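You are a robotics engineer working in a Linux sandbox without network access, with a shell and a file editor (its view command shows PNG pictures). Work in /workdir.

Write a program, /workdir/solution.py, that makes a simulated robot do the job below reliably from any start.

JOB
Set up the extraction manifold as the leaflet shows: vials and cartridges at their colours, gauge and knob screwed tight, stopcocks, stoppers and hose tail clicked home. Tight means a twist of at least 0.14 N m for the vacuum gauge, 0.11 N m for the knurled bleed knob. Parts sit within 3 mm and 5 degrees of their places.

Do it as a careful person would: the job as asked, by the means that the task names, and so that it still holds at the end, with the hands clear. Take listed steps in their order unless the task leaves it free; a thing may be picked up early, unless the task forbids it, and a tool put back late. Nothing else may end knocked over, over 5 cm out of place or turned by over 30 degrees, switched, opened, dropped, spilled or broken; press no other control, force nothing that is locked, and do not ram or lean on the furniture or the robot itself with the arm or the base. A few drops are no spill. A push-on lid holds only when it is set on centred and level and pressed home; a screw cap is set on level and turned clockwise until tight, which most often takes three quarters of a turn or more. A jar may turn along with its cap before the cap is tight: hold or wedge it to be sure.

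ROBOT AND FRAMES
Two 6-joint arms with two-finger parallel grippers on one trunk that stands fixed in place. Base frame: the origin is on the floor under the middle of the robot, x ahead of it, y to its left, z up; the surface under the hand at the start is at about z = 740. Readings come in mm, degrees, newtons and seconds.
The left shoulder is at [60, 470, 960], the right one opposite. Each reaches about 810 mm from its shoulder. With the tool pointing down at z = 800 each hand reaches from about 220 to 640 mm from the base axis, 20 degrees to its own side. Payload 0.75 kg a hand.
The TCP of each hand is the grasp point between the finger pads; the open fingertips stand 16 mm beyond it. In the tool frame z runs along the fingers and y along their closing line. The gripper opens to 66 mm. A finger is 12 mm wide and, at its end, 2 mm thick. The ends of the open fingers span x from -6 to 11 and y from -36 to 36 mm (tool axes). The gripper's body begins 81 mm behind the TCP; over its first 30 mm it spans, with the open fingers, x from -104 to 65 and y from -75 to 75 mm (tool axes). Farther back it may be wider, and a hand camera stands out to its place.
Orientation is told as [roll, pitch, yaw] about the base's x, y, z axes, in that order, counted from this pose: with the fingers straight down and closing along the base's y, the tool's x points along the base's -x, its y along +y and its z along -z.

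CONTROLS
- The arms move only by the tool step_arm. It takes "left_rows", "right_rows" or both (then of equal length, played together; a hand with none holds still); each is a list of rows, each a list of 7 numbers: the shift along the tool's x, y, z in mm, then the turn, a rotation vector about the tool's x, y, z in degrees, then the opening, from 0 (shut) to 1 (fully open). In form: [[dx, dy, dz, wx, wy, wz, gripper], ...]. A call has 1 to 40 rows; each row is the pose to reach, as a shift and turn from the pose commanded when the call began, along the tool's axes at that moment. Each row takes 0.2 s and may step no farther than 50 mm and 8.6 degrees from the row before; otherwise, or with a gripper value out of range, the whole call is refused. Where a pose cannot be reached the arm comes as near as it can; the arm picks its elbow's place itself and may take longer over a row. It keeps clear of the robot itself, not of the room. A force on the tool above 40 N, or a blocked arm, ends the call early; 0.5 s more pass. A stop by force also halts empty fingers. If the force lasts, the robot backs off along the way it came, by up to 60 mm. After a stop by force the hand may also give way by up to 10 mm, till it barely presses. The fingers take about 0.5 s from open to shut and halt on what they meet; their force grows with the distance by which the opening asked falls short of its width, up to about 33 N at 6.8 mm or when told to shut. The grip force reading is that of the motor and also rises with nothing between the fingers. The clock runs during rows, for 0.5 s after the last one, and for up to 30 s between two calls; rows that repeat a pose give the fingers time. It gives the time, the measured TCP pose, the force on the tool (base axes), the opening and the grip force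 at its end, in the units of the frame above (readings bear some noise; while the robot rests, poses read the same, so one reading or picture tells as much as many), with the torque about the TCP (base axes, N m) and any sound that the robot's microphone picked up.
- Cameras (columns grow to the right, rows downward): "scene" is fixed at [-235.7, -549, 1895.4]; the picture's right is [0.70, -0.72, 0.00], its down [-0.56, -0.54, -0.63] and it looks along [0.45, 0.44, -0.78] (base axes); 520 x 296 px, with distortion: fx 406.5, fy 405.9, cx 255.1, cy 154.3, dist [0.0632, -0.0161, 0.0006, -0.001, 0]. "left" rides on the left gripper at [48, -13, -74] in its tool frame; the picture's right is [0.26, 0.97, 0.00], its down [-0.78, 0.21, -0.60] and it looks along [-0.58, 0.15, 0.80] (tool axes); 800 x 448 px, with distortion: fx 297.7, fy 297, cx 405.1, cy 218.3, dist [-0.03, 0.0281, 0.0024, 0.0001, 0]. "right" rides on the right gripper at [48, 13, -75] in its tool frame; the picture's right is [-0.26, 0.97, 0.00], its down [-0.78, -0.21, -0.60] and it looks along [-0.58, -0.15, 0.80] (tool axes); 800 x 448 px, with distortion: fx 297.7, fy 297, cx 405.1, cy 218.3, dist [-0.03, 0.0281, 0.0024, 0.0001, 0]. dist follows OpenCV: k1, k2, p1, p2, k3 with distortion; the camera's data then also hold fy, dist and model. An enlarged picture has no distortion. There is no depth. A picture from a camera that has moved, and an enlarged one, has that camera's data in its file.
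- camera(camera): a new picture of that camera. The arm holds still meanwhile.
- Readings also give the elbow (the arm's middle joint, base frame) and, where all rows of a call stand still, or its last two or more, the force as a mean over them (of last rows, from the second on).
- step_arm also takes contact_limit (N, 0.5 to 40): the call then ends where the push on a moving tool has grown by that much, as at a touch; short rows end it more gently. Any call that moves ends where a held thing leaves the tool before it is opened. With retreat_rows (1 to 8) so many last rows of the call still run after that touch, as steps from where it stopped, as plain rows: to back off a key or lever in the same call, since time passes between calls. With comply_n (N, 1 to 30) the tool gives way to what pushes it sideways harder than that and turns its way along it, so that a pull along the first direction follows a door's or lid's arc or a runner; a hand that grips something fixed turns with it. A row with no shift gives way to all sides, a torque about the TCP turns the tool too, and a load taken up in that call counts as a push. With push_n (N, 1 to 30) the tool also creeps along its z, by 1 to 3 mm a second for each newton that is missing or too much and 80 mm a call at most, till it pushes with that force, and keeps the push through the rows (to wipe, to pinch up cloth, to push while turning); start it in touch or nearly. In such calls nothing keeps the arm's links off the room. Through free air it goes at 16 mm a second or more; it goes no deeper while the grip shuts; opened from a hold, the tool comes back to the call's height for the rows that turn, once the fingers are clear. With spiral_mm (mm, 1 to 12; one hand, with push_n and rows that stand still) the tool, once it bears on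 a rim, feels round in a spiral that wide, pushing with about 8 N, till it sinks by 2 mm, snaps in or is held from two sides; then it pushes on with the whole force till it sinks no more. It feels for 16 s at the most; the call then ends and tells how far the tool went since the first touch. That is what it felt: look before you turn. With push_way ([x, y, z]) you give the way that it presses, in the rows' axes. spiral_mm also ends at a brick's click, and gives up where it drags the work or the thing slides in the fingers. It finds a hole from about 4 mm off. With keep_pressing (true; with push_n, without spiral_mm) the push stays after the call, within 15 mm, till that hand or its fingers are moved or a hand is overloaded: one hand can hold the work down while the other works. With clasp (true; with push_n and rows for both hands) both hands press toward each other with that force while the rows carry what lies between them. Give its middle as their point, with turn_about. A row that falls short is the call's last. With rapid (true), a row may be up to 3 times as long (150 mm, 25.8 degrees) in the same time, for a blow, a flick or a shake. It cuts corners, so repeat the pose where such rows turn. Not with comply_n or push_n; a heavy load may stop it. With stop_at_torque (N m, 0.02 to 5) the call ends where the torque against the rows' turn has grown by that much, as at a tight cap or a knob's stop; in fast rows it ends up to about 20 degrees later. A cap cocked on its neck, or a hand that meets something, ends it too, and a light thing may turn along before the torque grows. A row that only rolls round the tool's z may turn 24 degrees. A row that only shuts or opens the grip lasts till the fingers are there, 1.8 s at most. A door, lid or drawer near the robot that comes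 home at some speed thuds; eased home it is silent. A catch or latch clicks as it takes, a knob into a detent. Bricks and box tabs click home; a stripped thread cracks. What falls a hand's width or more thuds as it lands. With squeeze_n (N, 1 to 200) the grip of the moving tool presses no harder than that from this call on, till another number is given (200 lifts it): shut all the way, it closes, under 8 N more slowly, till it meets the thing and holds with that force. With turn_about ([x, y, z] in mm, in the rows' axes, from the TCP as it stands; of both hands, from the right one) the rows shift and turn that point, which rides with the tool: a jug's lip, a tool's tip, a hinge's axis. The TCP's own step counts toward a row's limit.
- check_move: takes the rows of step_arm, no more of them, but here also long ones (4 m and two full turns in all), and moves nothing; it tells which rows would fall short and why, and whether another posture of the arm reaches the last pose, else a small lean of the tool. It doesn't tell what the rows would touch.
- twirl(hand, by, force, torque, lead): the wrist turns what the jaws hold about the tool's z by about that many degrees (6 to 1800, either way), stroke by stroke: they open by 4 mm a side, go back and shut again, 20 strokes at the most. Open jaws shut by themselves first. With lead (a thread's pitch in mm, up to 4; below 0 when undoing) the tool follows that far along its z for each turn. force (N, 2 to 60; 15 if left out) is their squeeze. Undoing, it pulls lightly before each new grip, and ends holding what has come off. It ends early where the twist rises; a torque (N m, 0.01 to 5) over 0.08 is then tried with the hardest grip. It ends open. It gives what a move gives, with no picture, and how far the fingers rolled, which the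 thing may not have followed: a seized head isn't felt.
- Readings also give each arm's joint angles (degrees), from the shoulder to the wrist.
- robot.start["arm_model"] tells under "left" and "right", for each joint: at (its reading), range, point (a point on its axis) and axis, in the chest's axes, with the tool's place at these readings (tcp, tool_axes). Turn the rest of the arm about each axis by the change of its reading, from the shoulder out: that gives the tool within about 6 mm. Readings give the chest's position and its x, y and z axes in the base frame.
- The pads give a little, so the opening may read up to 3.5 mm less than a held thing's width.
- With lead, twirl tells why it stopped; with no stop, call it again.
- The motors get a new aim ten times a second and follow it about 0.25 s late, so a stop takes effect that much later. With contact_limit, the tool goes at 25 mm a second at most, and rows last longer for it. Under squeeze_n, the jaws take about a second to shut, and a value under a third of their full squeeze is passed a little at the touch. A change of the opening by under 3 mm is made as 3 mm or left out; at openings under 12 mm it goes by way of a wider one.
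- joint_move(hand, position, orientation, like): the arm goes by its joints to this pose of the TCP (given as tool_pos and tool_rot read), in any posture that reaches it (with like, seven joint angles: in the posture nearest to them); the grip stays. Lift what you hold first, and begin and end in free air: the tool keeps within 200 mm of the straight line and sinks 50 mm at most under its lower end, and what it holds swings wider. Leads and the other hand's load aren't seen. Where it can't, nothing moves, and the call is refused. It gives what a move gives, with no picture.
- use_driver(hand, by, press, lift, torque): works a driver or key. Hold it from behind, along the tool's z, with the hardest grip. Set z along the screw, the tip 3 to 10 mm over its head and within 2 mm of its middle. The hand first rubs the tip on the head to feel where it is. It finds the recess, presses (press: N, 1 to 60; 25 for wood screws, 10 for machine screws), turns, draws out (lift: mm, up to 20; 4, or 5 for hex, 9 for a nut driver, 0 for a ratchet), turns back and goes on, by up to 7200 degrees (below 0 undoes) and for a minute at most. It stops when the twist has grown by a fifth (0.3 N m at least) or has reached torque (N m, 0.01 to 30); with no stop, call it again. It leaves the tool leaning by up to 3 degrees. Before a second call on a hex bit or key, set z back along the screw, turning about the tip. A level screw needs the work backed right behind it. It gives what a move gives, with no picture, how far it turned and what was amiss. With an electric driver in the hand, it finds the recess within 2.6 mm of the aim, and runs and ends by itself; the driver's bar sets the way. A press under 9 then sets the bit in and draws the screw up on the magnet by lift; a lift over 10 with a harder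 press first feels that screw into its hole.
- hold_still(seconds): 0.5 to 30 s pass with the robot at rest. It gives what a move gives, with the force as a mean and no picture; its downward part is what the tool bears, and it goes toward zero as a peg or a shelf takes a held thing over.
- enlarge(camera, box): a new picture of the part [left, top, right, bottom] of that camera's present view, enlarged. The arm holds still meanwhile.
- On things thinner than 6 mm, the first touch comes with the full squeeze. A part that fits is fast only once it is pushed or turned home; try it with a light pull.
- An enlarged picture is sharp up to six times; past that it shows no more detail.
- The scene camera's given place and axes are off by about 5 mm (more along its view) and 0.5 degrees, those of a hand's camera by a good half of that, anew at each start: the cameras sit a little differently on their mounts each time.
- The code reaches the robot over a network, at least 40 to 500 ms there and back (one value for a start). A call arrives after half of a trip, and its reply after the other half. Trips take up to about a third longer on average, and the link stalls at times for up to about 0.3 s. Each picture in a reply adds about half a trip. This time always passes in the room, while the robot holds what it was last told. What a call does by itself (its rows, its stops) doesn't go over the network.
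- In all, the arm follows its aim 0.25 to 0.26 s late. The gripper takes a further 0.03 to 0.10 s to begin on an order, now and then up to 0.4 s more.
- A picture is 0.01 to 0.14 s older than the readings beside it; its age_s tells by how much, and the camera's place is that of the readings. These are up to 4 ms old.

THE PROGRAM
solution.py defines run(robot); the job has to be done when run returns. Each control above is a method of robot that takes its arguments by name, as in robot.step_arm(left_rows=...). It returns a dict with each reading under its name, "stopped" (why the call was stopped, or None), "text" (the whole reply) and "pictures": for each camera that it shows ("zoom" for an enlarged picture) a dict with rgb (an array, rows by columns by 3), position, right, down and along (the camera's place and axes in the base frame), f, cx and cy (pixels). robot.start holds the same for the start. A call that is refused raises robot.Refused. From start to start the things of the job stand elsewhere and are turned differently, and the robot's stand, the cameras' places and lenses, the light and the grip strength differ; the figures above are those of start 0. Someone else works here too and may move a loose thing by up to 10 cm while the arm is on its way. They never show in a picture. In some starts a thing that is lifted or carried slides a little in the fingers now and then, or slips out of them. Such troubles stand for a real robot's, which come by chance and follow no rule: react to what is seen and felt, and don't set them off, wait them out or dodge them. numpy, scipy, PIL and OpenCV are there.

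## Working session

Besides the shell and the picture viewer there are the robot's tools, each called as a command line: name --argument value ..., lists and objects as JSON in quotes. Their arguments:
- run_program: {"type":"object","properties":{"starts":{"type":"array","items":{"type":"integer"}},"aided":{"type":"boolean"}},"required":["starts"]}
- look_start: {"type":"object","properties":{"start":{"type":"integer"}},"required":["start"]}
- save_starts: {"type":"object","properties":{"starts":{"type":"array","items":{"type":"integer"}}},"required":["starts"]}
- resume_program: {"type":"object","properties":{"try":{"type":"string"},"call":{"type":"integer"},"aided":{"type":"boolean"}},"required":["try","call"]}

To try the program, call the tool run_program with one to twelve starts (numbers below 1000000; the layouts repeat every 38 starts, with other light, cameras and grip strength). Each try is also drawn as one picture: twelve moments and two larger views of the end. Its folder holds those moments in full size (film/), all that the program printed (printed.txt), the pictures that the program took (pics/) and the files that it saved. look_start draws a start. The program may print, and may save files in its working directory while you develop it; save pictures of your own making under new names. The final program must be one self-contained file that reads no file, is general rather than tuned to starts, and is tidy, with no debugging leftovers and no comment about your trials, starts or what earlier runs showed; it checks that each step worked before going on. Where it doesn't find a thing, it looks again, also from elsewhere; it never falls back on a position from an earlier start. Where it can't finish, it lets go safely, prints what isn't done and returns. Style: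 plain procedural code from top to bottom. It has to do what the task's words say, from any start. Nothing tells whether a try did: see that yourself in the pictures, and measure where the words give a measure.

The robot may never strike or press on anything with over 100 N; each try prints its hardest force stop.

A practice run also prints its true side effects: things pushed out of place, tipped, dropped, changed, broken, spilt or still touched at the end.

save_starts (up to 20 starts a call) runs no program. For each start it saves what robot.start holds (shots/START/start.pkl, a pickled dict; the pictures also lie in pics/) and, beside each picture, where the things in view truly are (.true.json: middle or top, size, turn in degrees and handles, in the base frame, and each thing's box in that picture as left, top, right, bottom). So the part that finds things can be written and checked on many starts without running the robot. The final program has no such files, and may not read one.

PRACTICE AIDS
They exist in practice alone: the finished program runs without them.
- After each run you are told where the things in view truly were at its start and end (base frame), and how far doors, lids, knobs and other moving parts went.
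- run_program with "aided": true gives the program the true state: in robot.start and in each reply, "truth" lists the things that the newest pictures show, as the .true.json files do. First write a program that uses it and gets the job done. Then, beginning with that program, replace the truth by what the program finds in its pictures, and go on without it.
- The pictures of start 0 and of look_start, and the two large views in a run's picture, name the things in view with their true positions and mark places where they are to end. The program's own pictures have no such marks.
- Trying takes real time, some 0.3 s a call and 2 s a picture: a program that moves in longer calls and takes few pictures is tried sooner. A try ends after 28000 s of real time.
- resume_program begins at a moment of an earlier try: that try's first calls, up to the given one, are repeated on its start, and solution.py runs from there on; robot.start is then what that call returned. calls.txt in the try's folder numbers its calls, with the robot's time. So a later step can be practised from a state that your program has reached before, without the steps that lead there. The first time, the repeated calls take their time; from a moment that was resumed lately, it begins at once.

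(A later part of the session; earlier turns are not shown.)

```bash
cd /workdir; cat src/90_job.py; cat solution.py; cat tools/live.py tools/mock.py tools/lib.py
```

```text
# ------------------------------------------------------------------ when things go otherwise

def relocate(plate):
    """Finds a plate anew near where it was; tells whether it has moved."""
    before, chamber = plate.T, known("chamber")[0]
    heights = {TABLE}
    if plate.kind in SEAT_HEIGHTS and within(chamber, plate.T[:2, 3], 40):
        heights.add(TABLE + SEAT_HEIGHTS[plate.kind])
    for attempt in range(4):
        point = middle_of(plate) + np.r_[S.random.normal(0, 25 * attempt, 2), 0]
        for view in close_views(point, 1, 1, S.things, (250 + 40 * attempt, 330 + 40 * attempt), 15):
            if not refit_plate(view, plate):
                fits = [(seek_plate(plate.kind, view, before[:2, 3] + [[-150], [150]], z), z) for z in heights]
                fit, height = max(fits, key=lambda f: f[0].share if f[0] else 0)
                if not fit:
                    continue
                move_plate(plate, fit.T)
                plate.stay = Record(height=height)
                for closer in close_views(middle_of(plate), 1, 1.3, S.things, (220, 280)):
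                    refit_plate(closer, plate)
            return norm(gap(before, plate.T) * [1, 1, 1, 100, 100, 100]) > 4
    raise Trouble(f"the {plate.kind} is nowhere to be seen")


def look_again(thing):
    """Looks closely where a thing should be, and seeks it if it isn't there."""
    if thing.kind in PLATES:
        relocate(thing)
        return
    fit = inspect(thing.kind, middle_of(thing), True, thing)
    under = [t for t in S.things if t.kind in ("tray", "chamber") and within(t, thing.T[:2, 3], 0)]
    if not fit and under and relocate(under[0]):
        fit = inspect(thing.kind, middle_of(thing), True, thing)
    if fit:
        take_fit(thing, fit)
        thing.sure = True
    else:
        S.things = [t for t in S.things if t is not thing]
        search(middle_of(thing))


def lay(hand, place):
    """Lets go of the held thing, which has been put in its place."""
    held = S.held[hand]
    thing, seat = held.thing, pose_at(place)
    let_go(hand)
    thing.tried = []
    thing.T, thing.mode, thing.sure = pose(swing(thing.T[:3, 2], seat[:3, 2]) @ thing.T[:3, :3], seat[:3, 3]), place.mode, False
    if thing.kind in PLATES:
        thing.T, thing.stay = seat, Record(height=TABLE + SEAT_HEIGHTS[thing.kind] * bool(place.plate))


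def set_aside(hand):
    """Puts the held thing down wherever the hand can."""
    thing = S.held[hand].thing
    places = [place_on(None, thing.origin, 0)] if thing.kind in PLATES else free_holes(thing) + free_spots(thing, 40)
    place = min(places, key=lambda p: rate_turns(hand, p)[1].min() + p.cost)
    put(hand, place)
    lay(hand, place)


def withdraw(hand):
    """Backs a hand out of whatever it may be touching."""
    ease(hand)
    held = S.held[hand]
    if held and not gripping(hand, held.radius):
        S.held[hand], S.load[hand] = None, 0.
    if not S.held[hand] and S.opening[hand] == 0:
        set_fingers(hand, min(FULL_OPENING, S.width[hand] + 14))
    ways = np.array([shift(0, 0, 20) @ tool(hand), tool(hand) @ shift(0, 0, -30)][:1 if S.held[hand] else 2])
    q = joints_for(hand, ways)
    q = q[leeway(q) > -3 * DEG]
    if len(q) and room_at(hand, S.q[hand][None])[0] < 15:
        follow(hand, q[room_at(hand, q).argmax()][None], 7, learn=False)
    resync(hand)


# ------------------------------------------------------------------ the job

SEAT_HEIGHTS = {"carrier": 8., "cover": 91.}
CARRIER_FLOOR = 4.


def seats():
    """For each step of the leaflet, the kinds of things that it takes and their places."""
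    chamber, carrier, cover = (known(kind)[0] for kind in ("chamber", "carrier", "cover"))
    return [[("hose tail", place_on(chamber, shift(*STUDS["hose tail"], BLOCK_TOP), 9.6))],
            [(kind, place_on(chamber, shift(*STUDS[kind], BLOCK_TOP + thread.turns * thread.pitch), 10.9 - thread.turns * thread.pitch, 22))
             for kind, thread in THREADS.items()],
            [("carrier", place_on(chamber, shift(0, 0, SEAT_HEIGHTS["carrier"]), RIM - SEAT_HEIGHTS["carrier"], 128))],
            [(colour + " vial", place_on(carrier, shift(*at, CARRIER_FLOOR), CARRIER_TOP - CARRIER_FLOOR, 122)) for colour, at in PORTS.items()],
            [("cover", place_on(chamber, shift(0, 0, SEAT_HEIGHTS["cover"]), RIM - SEAT_HEIGHTS["cover"], 44))],
            [("stopper", place_on(cover, shift(*at, PORT_TOP - 8), 8)) for at in SPARE_PORTS],
            [("stopcock", place_on(cover, shift(*at, PORT_TOP - 8), 8)) for at in PORTS.values()],
            [(colour + " cartridge", place_on(cover, shift(*at, PORT_TOP + 20), 10)) for colour, at in PORTS.items()]]


def in_place(thing, goal):
    off = gap(pose_at(goal), thing.T)
    note("  off", thing.kind, off * [1, 1, 1, 57, 57, 57])
    if thing.kind in THREADS:
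        off[2] -= np.clip(off[2], goal.sunk - 10.9, 0)
    if thing.kind in SNAPPING:
        off[2] -= np.clip(off[2], 0, 1.5)
    near = 1.9 if thing.kind == "carrier" else 2.6
    return norm(off[:2]) < near and abs(off[2]) < 3 and norm(off[3:] * [1, 1, thing.kind in KEYED]) < (2 if thing.kind in PLATES else 6) * DEG


def next_thing(kind, goal):
    """The thing of this kind to go on with: one that is already at the goal or on its way, else the handiest."""
    if not any(not t.home for t in known(kind)):
        search()
    loose = [t for t in known(kind) if not t.home]
    if not loose:
        raise Trouble(f"no {kind} is to be found")
    return min(loose, key=lambda t: (norm(t.T[:3, 3] - pose_at(goal)[:3, 3]) > 15, len(t.tried), -t.T[2, 2] // .5))


def carry(thing, goal):
    """Takes a thing one move nearer to its goal; tells whether it is now there."""
    kind, move = thing.kind, plan(thing, goal)
    hand, final = move.hand, move.place is goal
    if kind in PLATES:
        if thing.stay.height == TABLE:
            thing.origin = thing.T
        activate(hand)
        travel(hand, joints_for(hand, shift(0, 0, goal.lift) @ pose_at(goal) @ inv(move.G)))
        if not refit(hand, goal.plate):
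            relocate(goal.plate)
    take(thing, move)
    put(hand, move.place)
    if final and kind in SNAPPING:
        thing.fast = press(hand, S.held[hand].grip[:3, 3], (14, 19, 23, 27))
    lay(hand, move.place)
    if not refit(hand, thing) and not thing.fast:
        raise Trouble(f"the {kind} has not stayed where it was put")
    if final and kind == "carrier":
        seen = thing.T
        refit_plate(take_view(hand, outline(goal.plate), 1), goal.plate)
        thing.T = seen
    if final and not in_place(thing, goal) and not thing.fast:
        raise Trouble(f"the {kind} does not sit in its place")
    return final


def advance(thing, goal):
    """Does the next thing that a part or plate needs; tells whether it is now in its place and fast."""
    kind = thing.kind
    if kind in RESTS and not thing.sure and (kind == "stopcock" or thing.T[2, 2] < .9):
        look_again(thing)
        return False
    if not in_place(thing, goal) and not carry(thing, goal):
        return False
    if kind in SNAPPING and not thing.fast and not tamp(thing):
        raise Trouble(f"the {kind} has not clicked home")
    if kind in THREADS:
        screw(thing)
    return True


def deliver(kind, goal):
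    """Gets a thing of this kind into its place, by as many moves and new attempts as it takes."""
    troubles, doubted = 0, None
    for _ in range(24):
        thing = None
        try:
            for hand in HANDS:
                if S.held[hand]:
                    set_aside(hand)
            if doubted:
                doubted, lost = None, doubted
                look_again(lost)
            thing = next_thing(kind, goal)
            S.tag = kind
            if advance(thing, goal):
                thing.home = goal
                note("DONE", kind)
                return
        except Trouble as trouble:
            note("!!", trouble)
            troubles += 1
            if troubles > 6:
                raise
            doubted = thing or doubted
            for hand in HANDS:
                if hand == nearest_hand(tool(hand)[:3, 3]) and norm(tool(hand)[:3, 3] - PARKING[hand]) > 40:
                    withdraw(hand)
    raise Trouble(f"the {kind} could not be brought to its place")


def far_first(step):
    return sorted(step, key=lambda seat: -min(norm(pose_at(seat[1])[:3, 3] - SHOULDER[hand]) for hand in HANDS))


def clear_hands():
    for hand in HANDS:
        for action in (withdraw, set_aside, let_go, park):
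            try:
                if S.held[hand] or action in (withdraw, park):
                    action(hand)
            except Trouble as trouble:
                print(trouble)


def run(robot):
    undone = ["all steps"]
    try:
        begin(robot)
        survey()
        jobs = [seat for step in seats() for seat in far_first(step)]
        for number, (kind, goal) in enumerate(jobs):
            undone = [kind for kind, _ in jobs[number:]]
            deliver(kind, goal)
        print("The manifold is set up.")
    except Trouble as trouble:
        print(f"Stopped: {trouble}. Not done: {', '.join(undone)}.")
    clear_hands()
import sys; sys.path.insert(0,'/workdir/tools')
from live import *
@guarded
def run(robot):
    n=start_no(); LIMIT[0]=1250
    if n in (0,7,8,3,14,21): warm(robot,'W')
    else: begin(robot); survey(); save_warm()
    for step in (seats()[:2] if n in (7,21) else seats()[2:]):
        for kind,g in far_first(step):
            try: deliver(kind,g)
            except Trouble as e: note('!!!! GIVEN UP',e)
    clear_hands()
"""dev harness for live experiments"""
import sys; sys.path.insert(0,'/workdir/tools')
from lib import *
import lib, resource
LIMIT=[5000]; LOG=[]; ECHO[0]=False
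class Rec:
    def __init__(s,robot): s.r=robot; s.start=robot.start; s.Refused=robot.Refused
    def __getattr__(s,k):
        def f(**kw):
            t=time.time(); r=getattr(s.r,k)(**kw)
            LOG.append((k,kw,{a:b for a,b in r.items() if a!='pictures'},time.time()-t)); CLOCK[0]=r.get('time_s',CLOCK[0])
            x=' | '.join(l for l in r.get('text','').split('\n') if l and not l.startswith(('left_','right_','chest','truth','time_s','left joints allow','right joints allow','stops so far')))
            if CLOCK[0]>LIMIT[0]: raise RuntimeError('dev time limit')
            if x and k not in('camera','enlarge'): note('   >>',len(LOG),k,x[:400])
            return r
        return f
def save(**extra): pickle.dump(dict(log=LOG,**extra),open('log.pkl','wb'))
def extra_text(r): return ' | '.join(l for l in r['text'].split('\n') if not l.startswith(('left_','right_','chest','truth')))
ALL=[]
_take=take_view
def _logged(*a,**k):
    v=_take(*a,**k); v.n=len(ALL); v.tag=getattr(S,'tag',''); v.truth=LOG[-1][2].get('truth')
    d={a:b for a,b in v.__dict__.items() if a not in('rgb','hidden','maps','blank')}; os.makedirs('views',exist_ok=True); cv2.imwrite(f'views/{v.n}.png',np.dstack([v.rgb,v.blank]),[cv2.IMWRITE_PNG_COMPRESSION,1]); d['T']={id(t):(t.kind,t.T) for t in S.things}; d['held']=S.held[v.hand] and (S.held[v.hand].thing.kind,S.held[v.hand].grip); d['t']=CLOCK[0]; d['call']=len(LOG); ALL.append(d); return v
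lib.take_view=take_view=_logged
def dump(**extra):
    st={k:v for k,v in S.__dict__.items() if k not in('robot','views','likeness')}
    pickle.dump(dict(log=LOG,views=ALL,state=st,kept=[v.n for v in S.views],truth=S.robot.start.get('truth'),**extra),open('log.pkl','wb'))
def truth_of(name): return [o for o in S.robot.start['truth'] if name in o['name']]

def all_truth():
    T={}
    for r in [S.robot.start]+[l[2] for l in LOG]:
        for o in r.get('truth') or []: T[(o['name'],*o['centre'])]=o
    return list(T.values())
def guarded(fn):
    import traceback
    def run(robot):
        try: fn(Rec(robot))
        except Exception: print("".join(traceback.format_exc().splitlines(True)[-1:])); note(traceback.format_exc())
        print('cpu',round(time.process_time()),'calls',len(LOG),'MB',resource.getrusage(0).ru_maxrss//1000); dump()
    return run
def start_no(): return int(os.getcwd().split('start')[-1])
def warm(robot,run):
    begin(robot)
    st=pickle.load(open(f'/workdir/runs/{run}_start{start_no()}/log.pkl','rb'))['state']
    for k in('errors','things','sightings','calibrated','doubt','unknown','table_top'): setattr(S,k,st[k])
    for h in HANDS: learn_colours(h,st['gain'][h])
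    for t in S.things: t.shape=SHAPES[t.kind] if t.kind in SHAPES else t.shape; t.tried=[]; t.home=None; t.sure=t.fast=False; t.turned=0.
MOCK='/tmp/m_start' in os.getcwd()
def save_warm(name='W'):
    os.makedirs(f'/workdir/runs/{name}_start{start_no()}',exist_ok=True)
    pickle.dump(dict(state={k:v for k,v in S.__dict__.items() if k not in('robot','views','likeness')},views=[],kept=[],truth=None),open(f'/workdir/runs/{name}_start{start_no()}/log.pkl','wb'))
"""dev: a kinematic stand-in for the robot, to catch plain errors"""
import sys; sys.path.insert(0,'/workdir/tools')
from lib import *
class Mock:
    class Refused(Exception): pass
    def __init__(s,n):
        s.start=pickle.load(open(f'/workdir/shots/{n}/start.pkl','rb')); s.t=0; s.n=0
        s.q={h:joint_reading(s.start,h) for h in HANDS}; s.aim=dict(s.q); s.w={h:66. for h in HANDS}; s.stop={h:0. for h in HANDS}
    def reply(s):
        r=dict(time_s=s.t,stopped=None,text='',pictures={})
        for h in HANDS:
            T=forward(h,s.q[h]); r[h+'_tool_pos']=T[:3,3].round(1); r[h+'_tool_rot']=Rotation.from_matrix(T[:3,:3]@TOOL_DOWN).as_euler('xyz',degrees=True).round(1)
            r[h+'_joint angles']=np.insert(s.q[h]/joint_signs(h),2,0).round(1); r[h+'_width']=s.w[h]; r[h+'_contact_force']=[0,0,0]; r[h+'_torque']=[0,0,0]; r[h+'_grasp_force']=0
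        return r
    def go(s,h,aim):
        s.aim[h]=aim; sag,fr=lag(h,s.q[h]); s.q[h]=np.clip(s.q[h],aim-sag-fr,aim-sag+fr); s.t+=.2
    def step_arm(s,left_rows=None,right_rows=None,**k):
        text=''
        if 'stop_at_torque' in k and s.thing.turned>2*np.pi*THREADS[s.thing.kind].turns-.3: s.t+=1; return {**s.reply(),'stopped':'torque'}
        for h,rows in(('left',left_rows),('right',right_rows)):
            if rows is None: continue
            assert 1<=len(rows)<=40; T0=forward(h,s.aim[h]); rows=np.array(rows,float); d=np.diff(np.vstack([np.zeros(7),rows]),axis=0)
            assert np.isfinite(rows).all() and norm(d[:,:3]).max()<=50 and norm(d[:,3:6]).max()<=8.6 and 0<=rows[:,6].min() and rows[:,6].max()<=1
            for r in rows:
                a=backward_near(h,T0@nudge(r[:6]*[1,1,1,DEG,DEG,DEG]),s.aim[h])
                if not np.isfinite(a).all(): text='out of reach'; break
                s.go(h,a); s.w[h]=r[6]*66 if r[6]>0 else s.stop[h]
        s.t+=.8; s.n+='stop_at_torque' in k
        return {**s.reply(),'text':text,'stopped':None}
    def joint_move(s,hand,position,orientation,like=None):
        s.go(hand,backward_near(hand,pose(Rotation.from_euler('xyz',orientation,degrees=True).as_matrix()@TOOL_DOWN,position),s.q[hand])); return s.reply()
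    def hold_still(s,seconds): s.t+=seconds; return s.reply()
    def twirl(s,**k): return s.reply()
    def check_move(s,**k): return s.reply()
    def camera(s,camera,name=None,z=1):
        p=dict(s.start['pictures'][camera]); T=forward(camera,s.q[camera])@S.given_mount[camera]; s.t+=.6
        p.update(position=T[:3,3],right=T[:3,0],down=T[:3,1],along=T[:3,2]); return {'pictures':{name or camera:p}}
    def enlarge(s,camera,box):
        assert 0<=box[0]<box[2]<=800 and 0<=box[1]<box[3]<=448,box
        return s.camera(camera,'zoom')
if __name__=='__main__':
    n=int(sys.argv[1]); os.makedirs(f'/tmp/m_start{n}',exist_ok=True); os.chdir(f'/tmp/m_start{n}'); os.system('rm -f notes.txt')
    G={}; exec(compile(open('/workdir/solution.py').read(),'solution.py','exec'),G); m=Mock(n); import lib
    _reach=lib.reach_for
    def reach_for(thing,move): m.thing=thing; m.stop[move.hand]=2*move.radius-1; return _reach(thing,move)
    lib.reach_for=reach_for; _refit=lib.refit; _plate=lib.refit_plate; _insp=lib.inspect; _press=lib.press; _grip=lib.check_grip
    def refit(hand,thing): T=thing.T; _refit(hand,thing); thing.T=T; return True
    def refit_plate(v,p): T=p.T; _plate(v,p); lib.move_plate(p,T); return True
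    def inspect(k,p,e,t=None): _insp(k,p,e,t); return Record(T=t.T,mode=t.mode,rating=1.)
    def press(*a): _press(*a); S.heard='snap'; return True
    def check_grip(h): g=S.held[h].grip; _grip(h); S.held[h].grip=g; return True
    lib.refit=refit; lib.refit_plate=refit_plate; lib.inspect=inspect; lib.press=press; lib.check_grip=check_grip
    G['run'](m); print('mock time',round(m.t))
"""dev: load the src parts as one namespace"""
import glob, sys, pickle, time, json, os
os.environ.setdefault('OMP_NUM_THREADS','1'); os.environ.setdefault('OPENBLAS_NUM_THREADS','1')
import numpy as np, cv2
np.set_printoptions(precision=2,suppress=True,linewidth=190)
cv2.setNumThreads(1)
NOTES=[]; ECHO=[True]; CLOCK=[0]
def note(*a):
    line=f'{CLOCK[0]:.0f} '+' '.join(f'{x:.2f}' if isinstance(x,(float,np.floating)) else str(x) for x in a)
    if ECHO[0]: print(line)
    else:
        with open('notes.txt','a') as f: f.write(line+'\n')
for _f in sorted(glob.glob('/workdir/src/[0-9]*.py')): exec(compile(open(_f).read(),_f,'exec'),globals())
def overlay(view,T,shape,im=None,k=1,marks=True,reach=3):
    im=cv2.resize(view.rgb[...,::-1],None,fx=k,fy=k,interpolation=cv2.INTER_CUBIC) if im is None else im
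    e=find_edges(view,T,shape,reach); uv=pixels(view,apply(T,e.X))
    for p,t,w in zip(uv,e.target,e.weight):
        good=w>.4 and norm(p-t)<1+view.f/900
        cv2.circle(im,tuple(np.rint(((p+.5)*k-.5)*16).astype(int)),12,(0,255,0) if good else (255,0,255),-1,cv2.LINE_AA,4)
    return im
def crop(view,T,shape,im,k=1,m=15):
    uv=pixels(view,apply(T,np.vstack([p.points for p in shape])))*k
    a=np.maximum(uv.min(0)-m,0).astype(int); b=(uv.max(0)+m).astype(int)
    return im[a[1]:max(b[1],a[1]+1),a[0]:max(b[0],a[0]+1)]
def sheet(ims,cols,w,h,out='/workdir/v/m.png',labels=None):
    rows=(len(ims)+cols-1)//cols; o=np.zeros((rows*h,cols*w,3),np.uint8)
    for k,i in enumerate(ims):
        if i.size==0: continue
        s=min(w/i.shape[1],h/i.shape[0]); i=cv2.resize(i,(max(1,int(i.shape[1]*s)),max(1,int(i.shape[0]*s))),interpolation=cv2.INTER_AREA if s<1 else cv2.INTER_CUBIC)
        r,c=divmod(k,cols); o[r*h:r*h+i.shape[0],c*w:c*w+i.shape[1]]=i
        if labels: cv2.putText(o,str(labels[k]),(c*w+3,r*h+14),0,0.45,(0,255,255),1,cv2.LINE_AA)
    cv2.imwrite(out,o)
def load_run(run,names=None):
    import ana
    L=pickle.load(open(f'/workdir/runs/{run}/log.pkl','rb')); st=L[0][2]
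    S.errors={h:np.zeros(15) for h in HANDS}; S.gain={h:np.ones(3) for h in HANDS}; S.sightings=[]; S.calibrated=False; S.likeness={}; S.shyness=.01
    S.given_mount={h:inv(tool_reading(st,h))@picture_pose(st['pictures'][h]) for h in HANDS}
    V=[]
    for p in ana.pics(run):
        h=p['hand']
        if h=='scene': continue
        v=make_view(h,p,backward_near(h,picture_pose(p)@inv(S.given_mount[h]),joint_reading(p['rd'],h)),p['rd'][h+'_width']); v.name=p.get('name'); v.zoom=p['zoom']; v.truth=p.get('truth'); V.append(v)
    for h in HANDS:
        if any(v.hand==h for v in V): learn_colours(h,table_gain([v for v in V if v.hand==h]))
    return st,V
def grid_(l,w,n,m,at=(0,0)): return np.stack(np.meshgrid(np.linspace(-l/2,l/2,n),np.linspace(-w/2,w/2,m)),-1).reshape(-1,2)+at
def ring_(l,w,n,m,at=(0,0)):
    g=grid_(l,w,n,m); return g[(abs(g[:,0])>l/2-1)|(abs(g[:,1])>w/2-1)]+at
def tune(fn,x0,V,Ts,free_pose=True,reaches=(5,3,2),sig=3.,names=None):
    """shape dimensions from views; Ts: poses in the cameras' frames"""
    x=np.array(x0,float); x0=x.copy(); Ts=list(Ts); n=len(x)
    for reach in reaches:
        sh=fn(x); N=np.eye(n)/sig**2; g=(x0-x)/sig**2; res=[]; var=[fn(x+.05*d) for d in np.eye(n)]
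        for k,v in enumerate(V):
            if free_pose: Ts[k]=fit_shape([v],[np.eye(4)],sh,Ts[k],spread(Ts[k],5,2),(reach,)).T
            T=Ts[k]; e=find_edges(v,T,sh,reach)
            if len(e.X)<5: continue
            miss,Jp=edge_equations(v,T,e); uv=pixels(v,apply(T,e.X))
            def dist(p):
                H=cv2.convexHull(pixels(v,apply(T,p.points)).astype(np.float32)); return np.array([cv2.pointPolygonTest(H,(float(a),float(b)),True) for a,b in uv])
            D=np.array([dist(p) for p in sh]); own=abs(D).argmin(0); J=np.zeros((len(uv),n))
            for j in range(n):
                for i,p in enumerate(var[j]):
                    if (own==i).any() and not np.array_equal(p.points,sh[i].points): J[own==i,j]=((dist(p)-D[i])/.05)[own==i]
            w=e.weight/(1+(miss/(reach/3))**2); A=np.c_[J,Jp]; H=A.T@(A*w[:,None]); b=A.T@(w*miss)
            if free_pose:
                K=H[:n,n:]@np.linalg.inv(H[n:,n:]+np.linalg.inv(spread(T,5,2))); N+=H[:n,:n]-K@H[n:,:n]; g+=b[:n]-K@b[n:]
            else: N+=H[:n,:n]; g+=b[:n]
            res+=list(abs(miss[e.weight>.5]))
        x=x+np.linalg.solve(N,g)
    print('tuned',x,'+-',np.sqrt(np.diag(np.linalg.inv(N)))*.5,'res',np.round(np.median(res),2),len(res))
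    return x,Ts
def restore(run,only=None):
    D=pickle.load(open(f'/workdir/runs/{run}/log.pkl','rb')); S.__dict__.clear(); S.__dict__.update(D['state']); S.likeness={}
    for h in S.gain: learn_colours(h,S.gain[h])
    V=[]
    for d in D['views']:
        v=Record(**{k:x for k,x in d.items() if k not in('png','blank')}); v.maps={}; V.append(v)
        if 'png' in d: v.rgb=cv2.imdecode(d['png'],1); v.blank=np.unpackbits(d['blank']).reshape(448,800); v.hidden=finger_mask(v,(-1,1),3)
        elif only is None or v.n in only: im=cv2.imread(f'/workdir/runs/{run}/views/{v.n}.png',-1); v.rgb=im[...,:3].copy(); v.blank=im[...,3].copy(); v.hidden=finger_mask(v,(-1,1),3)
    S.views=[V[k] for k in D['kept']]
    for t in S.things: t.shape=SHAPES[t.kind] if t.kind in SHAPES else t.shape
    return D,V
def report_cal(free=True,rows=True):
    if free:
        for t in S.things:
            if t.kind in PLATES: t.stay.slack=spread(t.T,[100,100,10],[.1,.1,50])
    calibrate(8)
    for h in HANDS: print(h,S.errors[h]*np.r_[[57.3]*9,1,1,1,[57.3]*3])
    print({t.kind:np.round(t.stay.T[2,3]-t.stay.height,1).item() for t in S.things if t.kind in PLATES})
    for s in S.sightings:
        if s.plate:
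            m=gap(s.stay.T,true_tool(s.hand,s.q)@mount(s.hand)@s.seen); 
            if rows: print(s.hand,s.plate.kind,round(s.misfit,1),np.r_[s.stay.T[:3,:3]@m[:3],s.stay.T[:3,:3]@m[3:]/DEG],weight_torque(s.hand,s.q)[1:3])
    print('misfit',np.percentile([s.misfit for s in S.sightings],[50,80,100]))
def probe(*a): pass
```

```bash
cd /workdir; cat tools/nt.sh tools/brief.sh tools/show.py tools/t_plan.py tools/refits.py tools/ed.py; nproc; free -m
```

```text
#!/bin/bash
awk -v a=$2 -v b=$3 '$1>=a && $1<=b' /workdir/runs/$1/notes.txt | sed 's/  */ /g; s/\[ /[/g; s/; the commanded pose is now the measured one//' | cut -c1-${4:-150}
#!/bin/bash
# brief.sh RUN_startN [extra grep pattern]: the main events
grep -e '!!' -e DONE -e 'stopped in' -e 'left the tool' -e 'heard: [^s]' -e '   missed' -e ' plan ' -e '^[0-9]* stroke' -e '^[0-9]* tamp' -e Error ${2:+-e "$2"} /workdir/runs/$1/notes.txt | grep -v 'raise Run' | sed 's/; the commanded pose is now the measured one//; s/stopped in row [0-9]* ([a-z]* hand)://; s/step_arm//; s/ height / h/; s/ grip [0-9.]* take [0-9.]*//; s/direct [0-9.inf]*//; s/ False//; s/array//; s/\.00//; s/  */ /g' | cut -c1-${W:-135} | awk '/^[0-9]* missed/{m=m" "$3; next} {if(m)printf " missed"m";"; m=""; k=$0; sub(/^[0-9]* /,"",k); if(k==last){printf "*"; next}; last=k; if($2=="DONE")print " -> "$1; else printf " %s;",$0} END{print ""}'
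"""dev: show.py [cN] [o] RUN n n n ... : a sheet of logged views (o: with believed outlines); without numbers a list; tN = first view at/after time N"""
import sys; sys.path.insert(0,'/workdir/tools')
from lib import *
os.system('rm -f /workdir/v/m.png'); ims=[]; labels=[]; args=sys.argv[1:]; cols=3; over=False
for a in args:
    if 'start' in a:
        D,V=restore(a,[]); run=a
        if a==args[-1]:
            for d in D['views']: print(d['n'],d['hand'][0],round(d['t']),d['tag'],round(d['f']/298,1),end='; ')
    elif a[0]=='c': cols=int(a[1:])
    elif a=='o': over=True
    else:
        if a[0]=='t': lo,_,hi=a[1:].partition('-'); ns=[v.n for v in V if float(lo)-.5<=v.t<=float(hi or lo)+.5]
        elif '-' in a: ns=range(int(a.split('-')[0]),int(a.split('-')[1])+1)
        else: ns=[int(a)]
        for n in ns:
            v=V[n]; im=cv2.imread(f'/workdir/runs/{run}/views/{n}.png',-1); v.rgb=im[...,:3].copy(); im=im[...,2::-1].copy()
            if over:
                for k,T in v.T.values():
                    for _,_,uv in paint(v,inv(camera_of(v))@T,SHAPES[k])[1]: cv2.polylines(im,[np.rint(uv.clip(-1e4,1e4)*16).astype(np.int32)],True,(0,255,0),1,cv2.LINE_AA,4)
            ims.append(im); labels.append(f"{run[:3]}/{run.split('start')[1]} #{n} t{v.t:.0f} {v.tag}")
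if ims: w=min(800,1600//cols); sheet(ims,cols,w,int(w*.56),labels=labels)
import sys; sys.path.insert(0,'/workdir/tools')
from lib import *
import lib
from layouts import layout
def from_truth(n):
    restore('W_start0'); S.errors={h:np.zeros(15) for h in HANDS}; keep=[t for t in S.things if t.kind=='leaflet']; S.things=[]
    for o in layout(n):
        w=o['name'].split(); k=next((k for k in SHAPES if all(x in w for x in k.split())),None)
        if 'gauge' in w: k='gauge'
        if k is None: print('?',o['name']); continue
        c=np.array(o['centre']); yaw=o['yaw']*DEG; z=o['foot_top_z'][0]
        if k in PLATES: S.things.append(Record(kind=k,shape=SHAPES[k],T=level(*c[:2],740,yaw)@shift(-54*(k=='chamber'),0,0)))
        elif k in RESTS:
            modes=[m for m in RESTS[k] if (m.name in('lying',))==(o['tilt']>45)]
            m=next((m for m in modes if bool(m.sunk)==(745<z<754)),modes[0])
            S.things.append(Record(kind=k,shape=SHAPES[k],T=level(*c[:2],758 if z>745 else 740,yaw if o['tilt']>45 else S.random.uniform(0,6))@m.T,mode=m))
    return S.things
def play(verbose=True):
    for h in HANDS: S.q[h]=joints_for(h,pose(about(2,SIDE[h]*.5)@TOOL_DOWN,PARKING[h]))
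    done=[]
    for t in S.things: t.tried=[]
    for step in seats():
        for kind,g in sorted(step,key=lambda s:-min(norm(pose_at(s[1])[:3,3]-SHOULDER[h]) for h in HANDS)):
            t=next((t for t in known(kind) if not any(t is d for d in done)),None)
            if t is None: continue
            done.append(t)
            for n in range(5):
                t0=time.time()
                try: m=plan(t,g)
                except Trouble as e: print('   !!!!',t.kind,e,getattr(t,'mode',Record(name='')).name,t.T[:3,3]); break
                if time.time()-t0>4: print('     ',round(time.time()-t0,1),'s')
                t.T=pose_at(m.place); t.mode=m.place.mode or Record(name='port')
                if m.place is g: break
            t.T=pose_at(g)
if __name__=='__main__':
    for n in sys.argv[1:]:
        restore(f'W_start{n}'); S.grips={}; S.load=dict.fromkeys(HANDS,0.); print('=====',n); play()
"""dev: refits.py kind mode RUN... : redo the fits of the views before each take (mode take), in the hand (hand) or after laying (lay)"""
import sys; sys.path.insert(0,'/workdir/tools')
from lib import *
import lib
kind,mode=sys.argv[1:3]; ims=[]; labels=[]; K=int(os.environ.get('K',1)); cols=int(os.environ.get('C',7))
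for run in sys.argv[3:]:
    D,V=restore(run,[]); keep=list(S.things)
    for a,v,b in zip(V[:-2],V[1:-1],V[2:]):
        if mode=='take': ok=not v.held and b.held and kind in b.held[0]; k=ok and b.held[0]
        elif mode=='lay': ok=not v.held and a.held and kind in a.held[0]; k=ok and a.held[0]
        else: ok=v.held and kind in v.held[0] and (not a.held or a.t!=v.t and v.f>600); k=ok and v.held[0]
        if not ok: continue
        im=cv2.imread(f'/workdir/runs/{run}/views/{v.n}.png',-1); v.rgb=im[...,:3].copy(); v.blank=im[...,3].copy(); v.hidden=finger_mask(v,(-1,1),3)
        S.things=[Record(kind=kk,T=T,shape=SHAPES[kk]) for kk,T in v.T.values()]; S.q[v.hand]=v.q; S.width[v.hand]=v.width
        tip=apply(tool(v.hand),[0,0,40 if mode!='hand' else 10]); thing=min([t for t in S.things if t.kind==k],key=lambda t:norm(middle_of(t)-tip)); T0=thing.T
        lib.take_view=lambda *a:v; out=[]; lib.note=lambda *a:out.append(a)
        if mode=='hand':
            S.held[v.hand]=Record(thing=thing,grip=v.held[1]); check_grip(v.hand); T=inv(mount(v.hand))@S.held[v.hand].grip; r=out[-1][3]; S.held[v.hand]=None
        else: refit(v.hand,thing); T=inv(camera_of(v))@thing.T; r=out[-1][2]
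        w=Record(**{**vars(v)}); im=np.clip(v.rgb[...,::-1]*S.gain[v.hand][::-1]*float(os.environ.get('B',1.3)),0,255).astype(np.uint8).copy()
        im=overlay(v,T,thing.shape,im)
        c=pixels(v,apply(T,np.vstack([p.points for p in thing.shape]))); m=((c.min(0)+c.max(0))/2).astype(int); h=int(min(224,np.ptp(c,axis=0).max()*.62)); m=np.clip(m,h,[800-h,448-h])
        ims.append(im[m[1]-h:m[1]+h,m[0]-h:m[0]+h]); labels.append(f"{run.split('start')[1]}#{v.n} {r:.2f}")
        if os.environ.get('V'): print(labels[-1],gap(T0,thing.T)*[1,1,1,57,57,57])
print(len(ims),np.mean([float(l.split()[1]) for l in labels])); w=1600//cols; sheet(ims[:cols*5],cols,w,w,labels=labels)
def sub(p,*pairs):
    p='/workdir/'+p; s=open(p).read()
    for a,b in pairs:
        assert s.count(a)>=1,(p,a)
        s=s.replace(a,b)
    open(p,'w').write(s)
def swap(p,start,end,new):
    p='/workdir/'+p; s=open(p).read(); i=s.index(start); j=s.index(end,i+1) if end else len(s)
    open(p,'w').write(s[:i]+new+s[j:])
2
               total        used        free      shared  buff/cache   available
Mem:            3984         357        3572          13         291        3627
Swap:              0           0           0
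```

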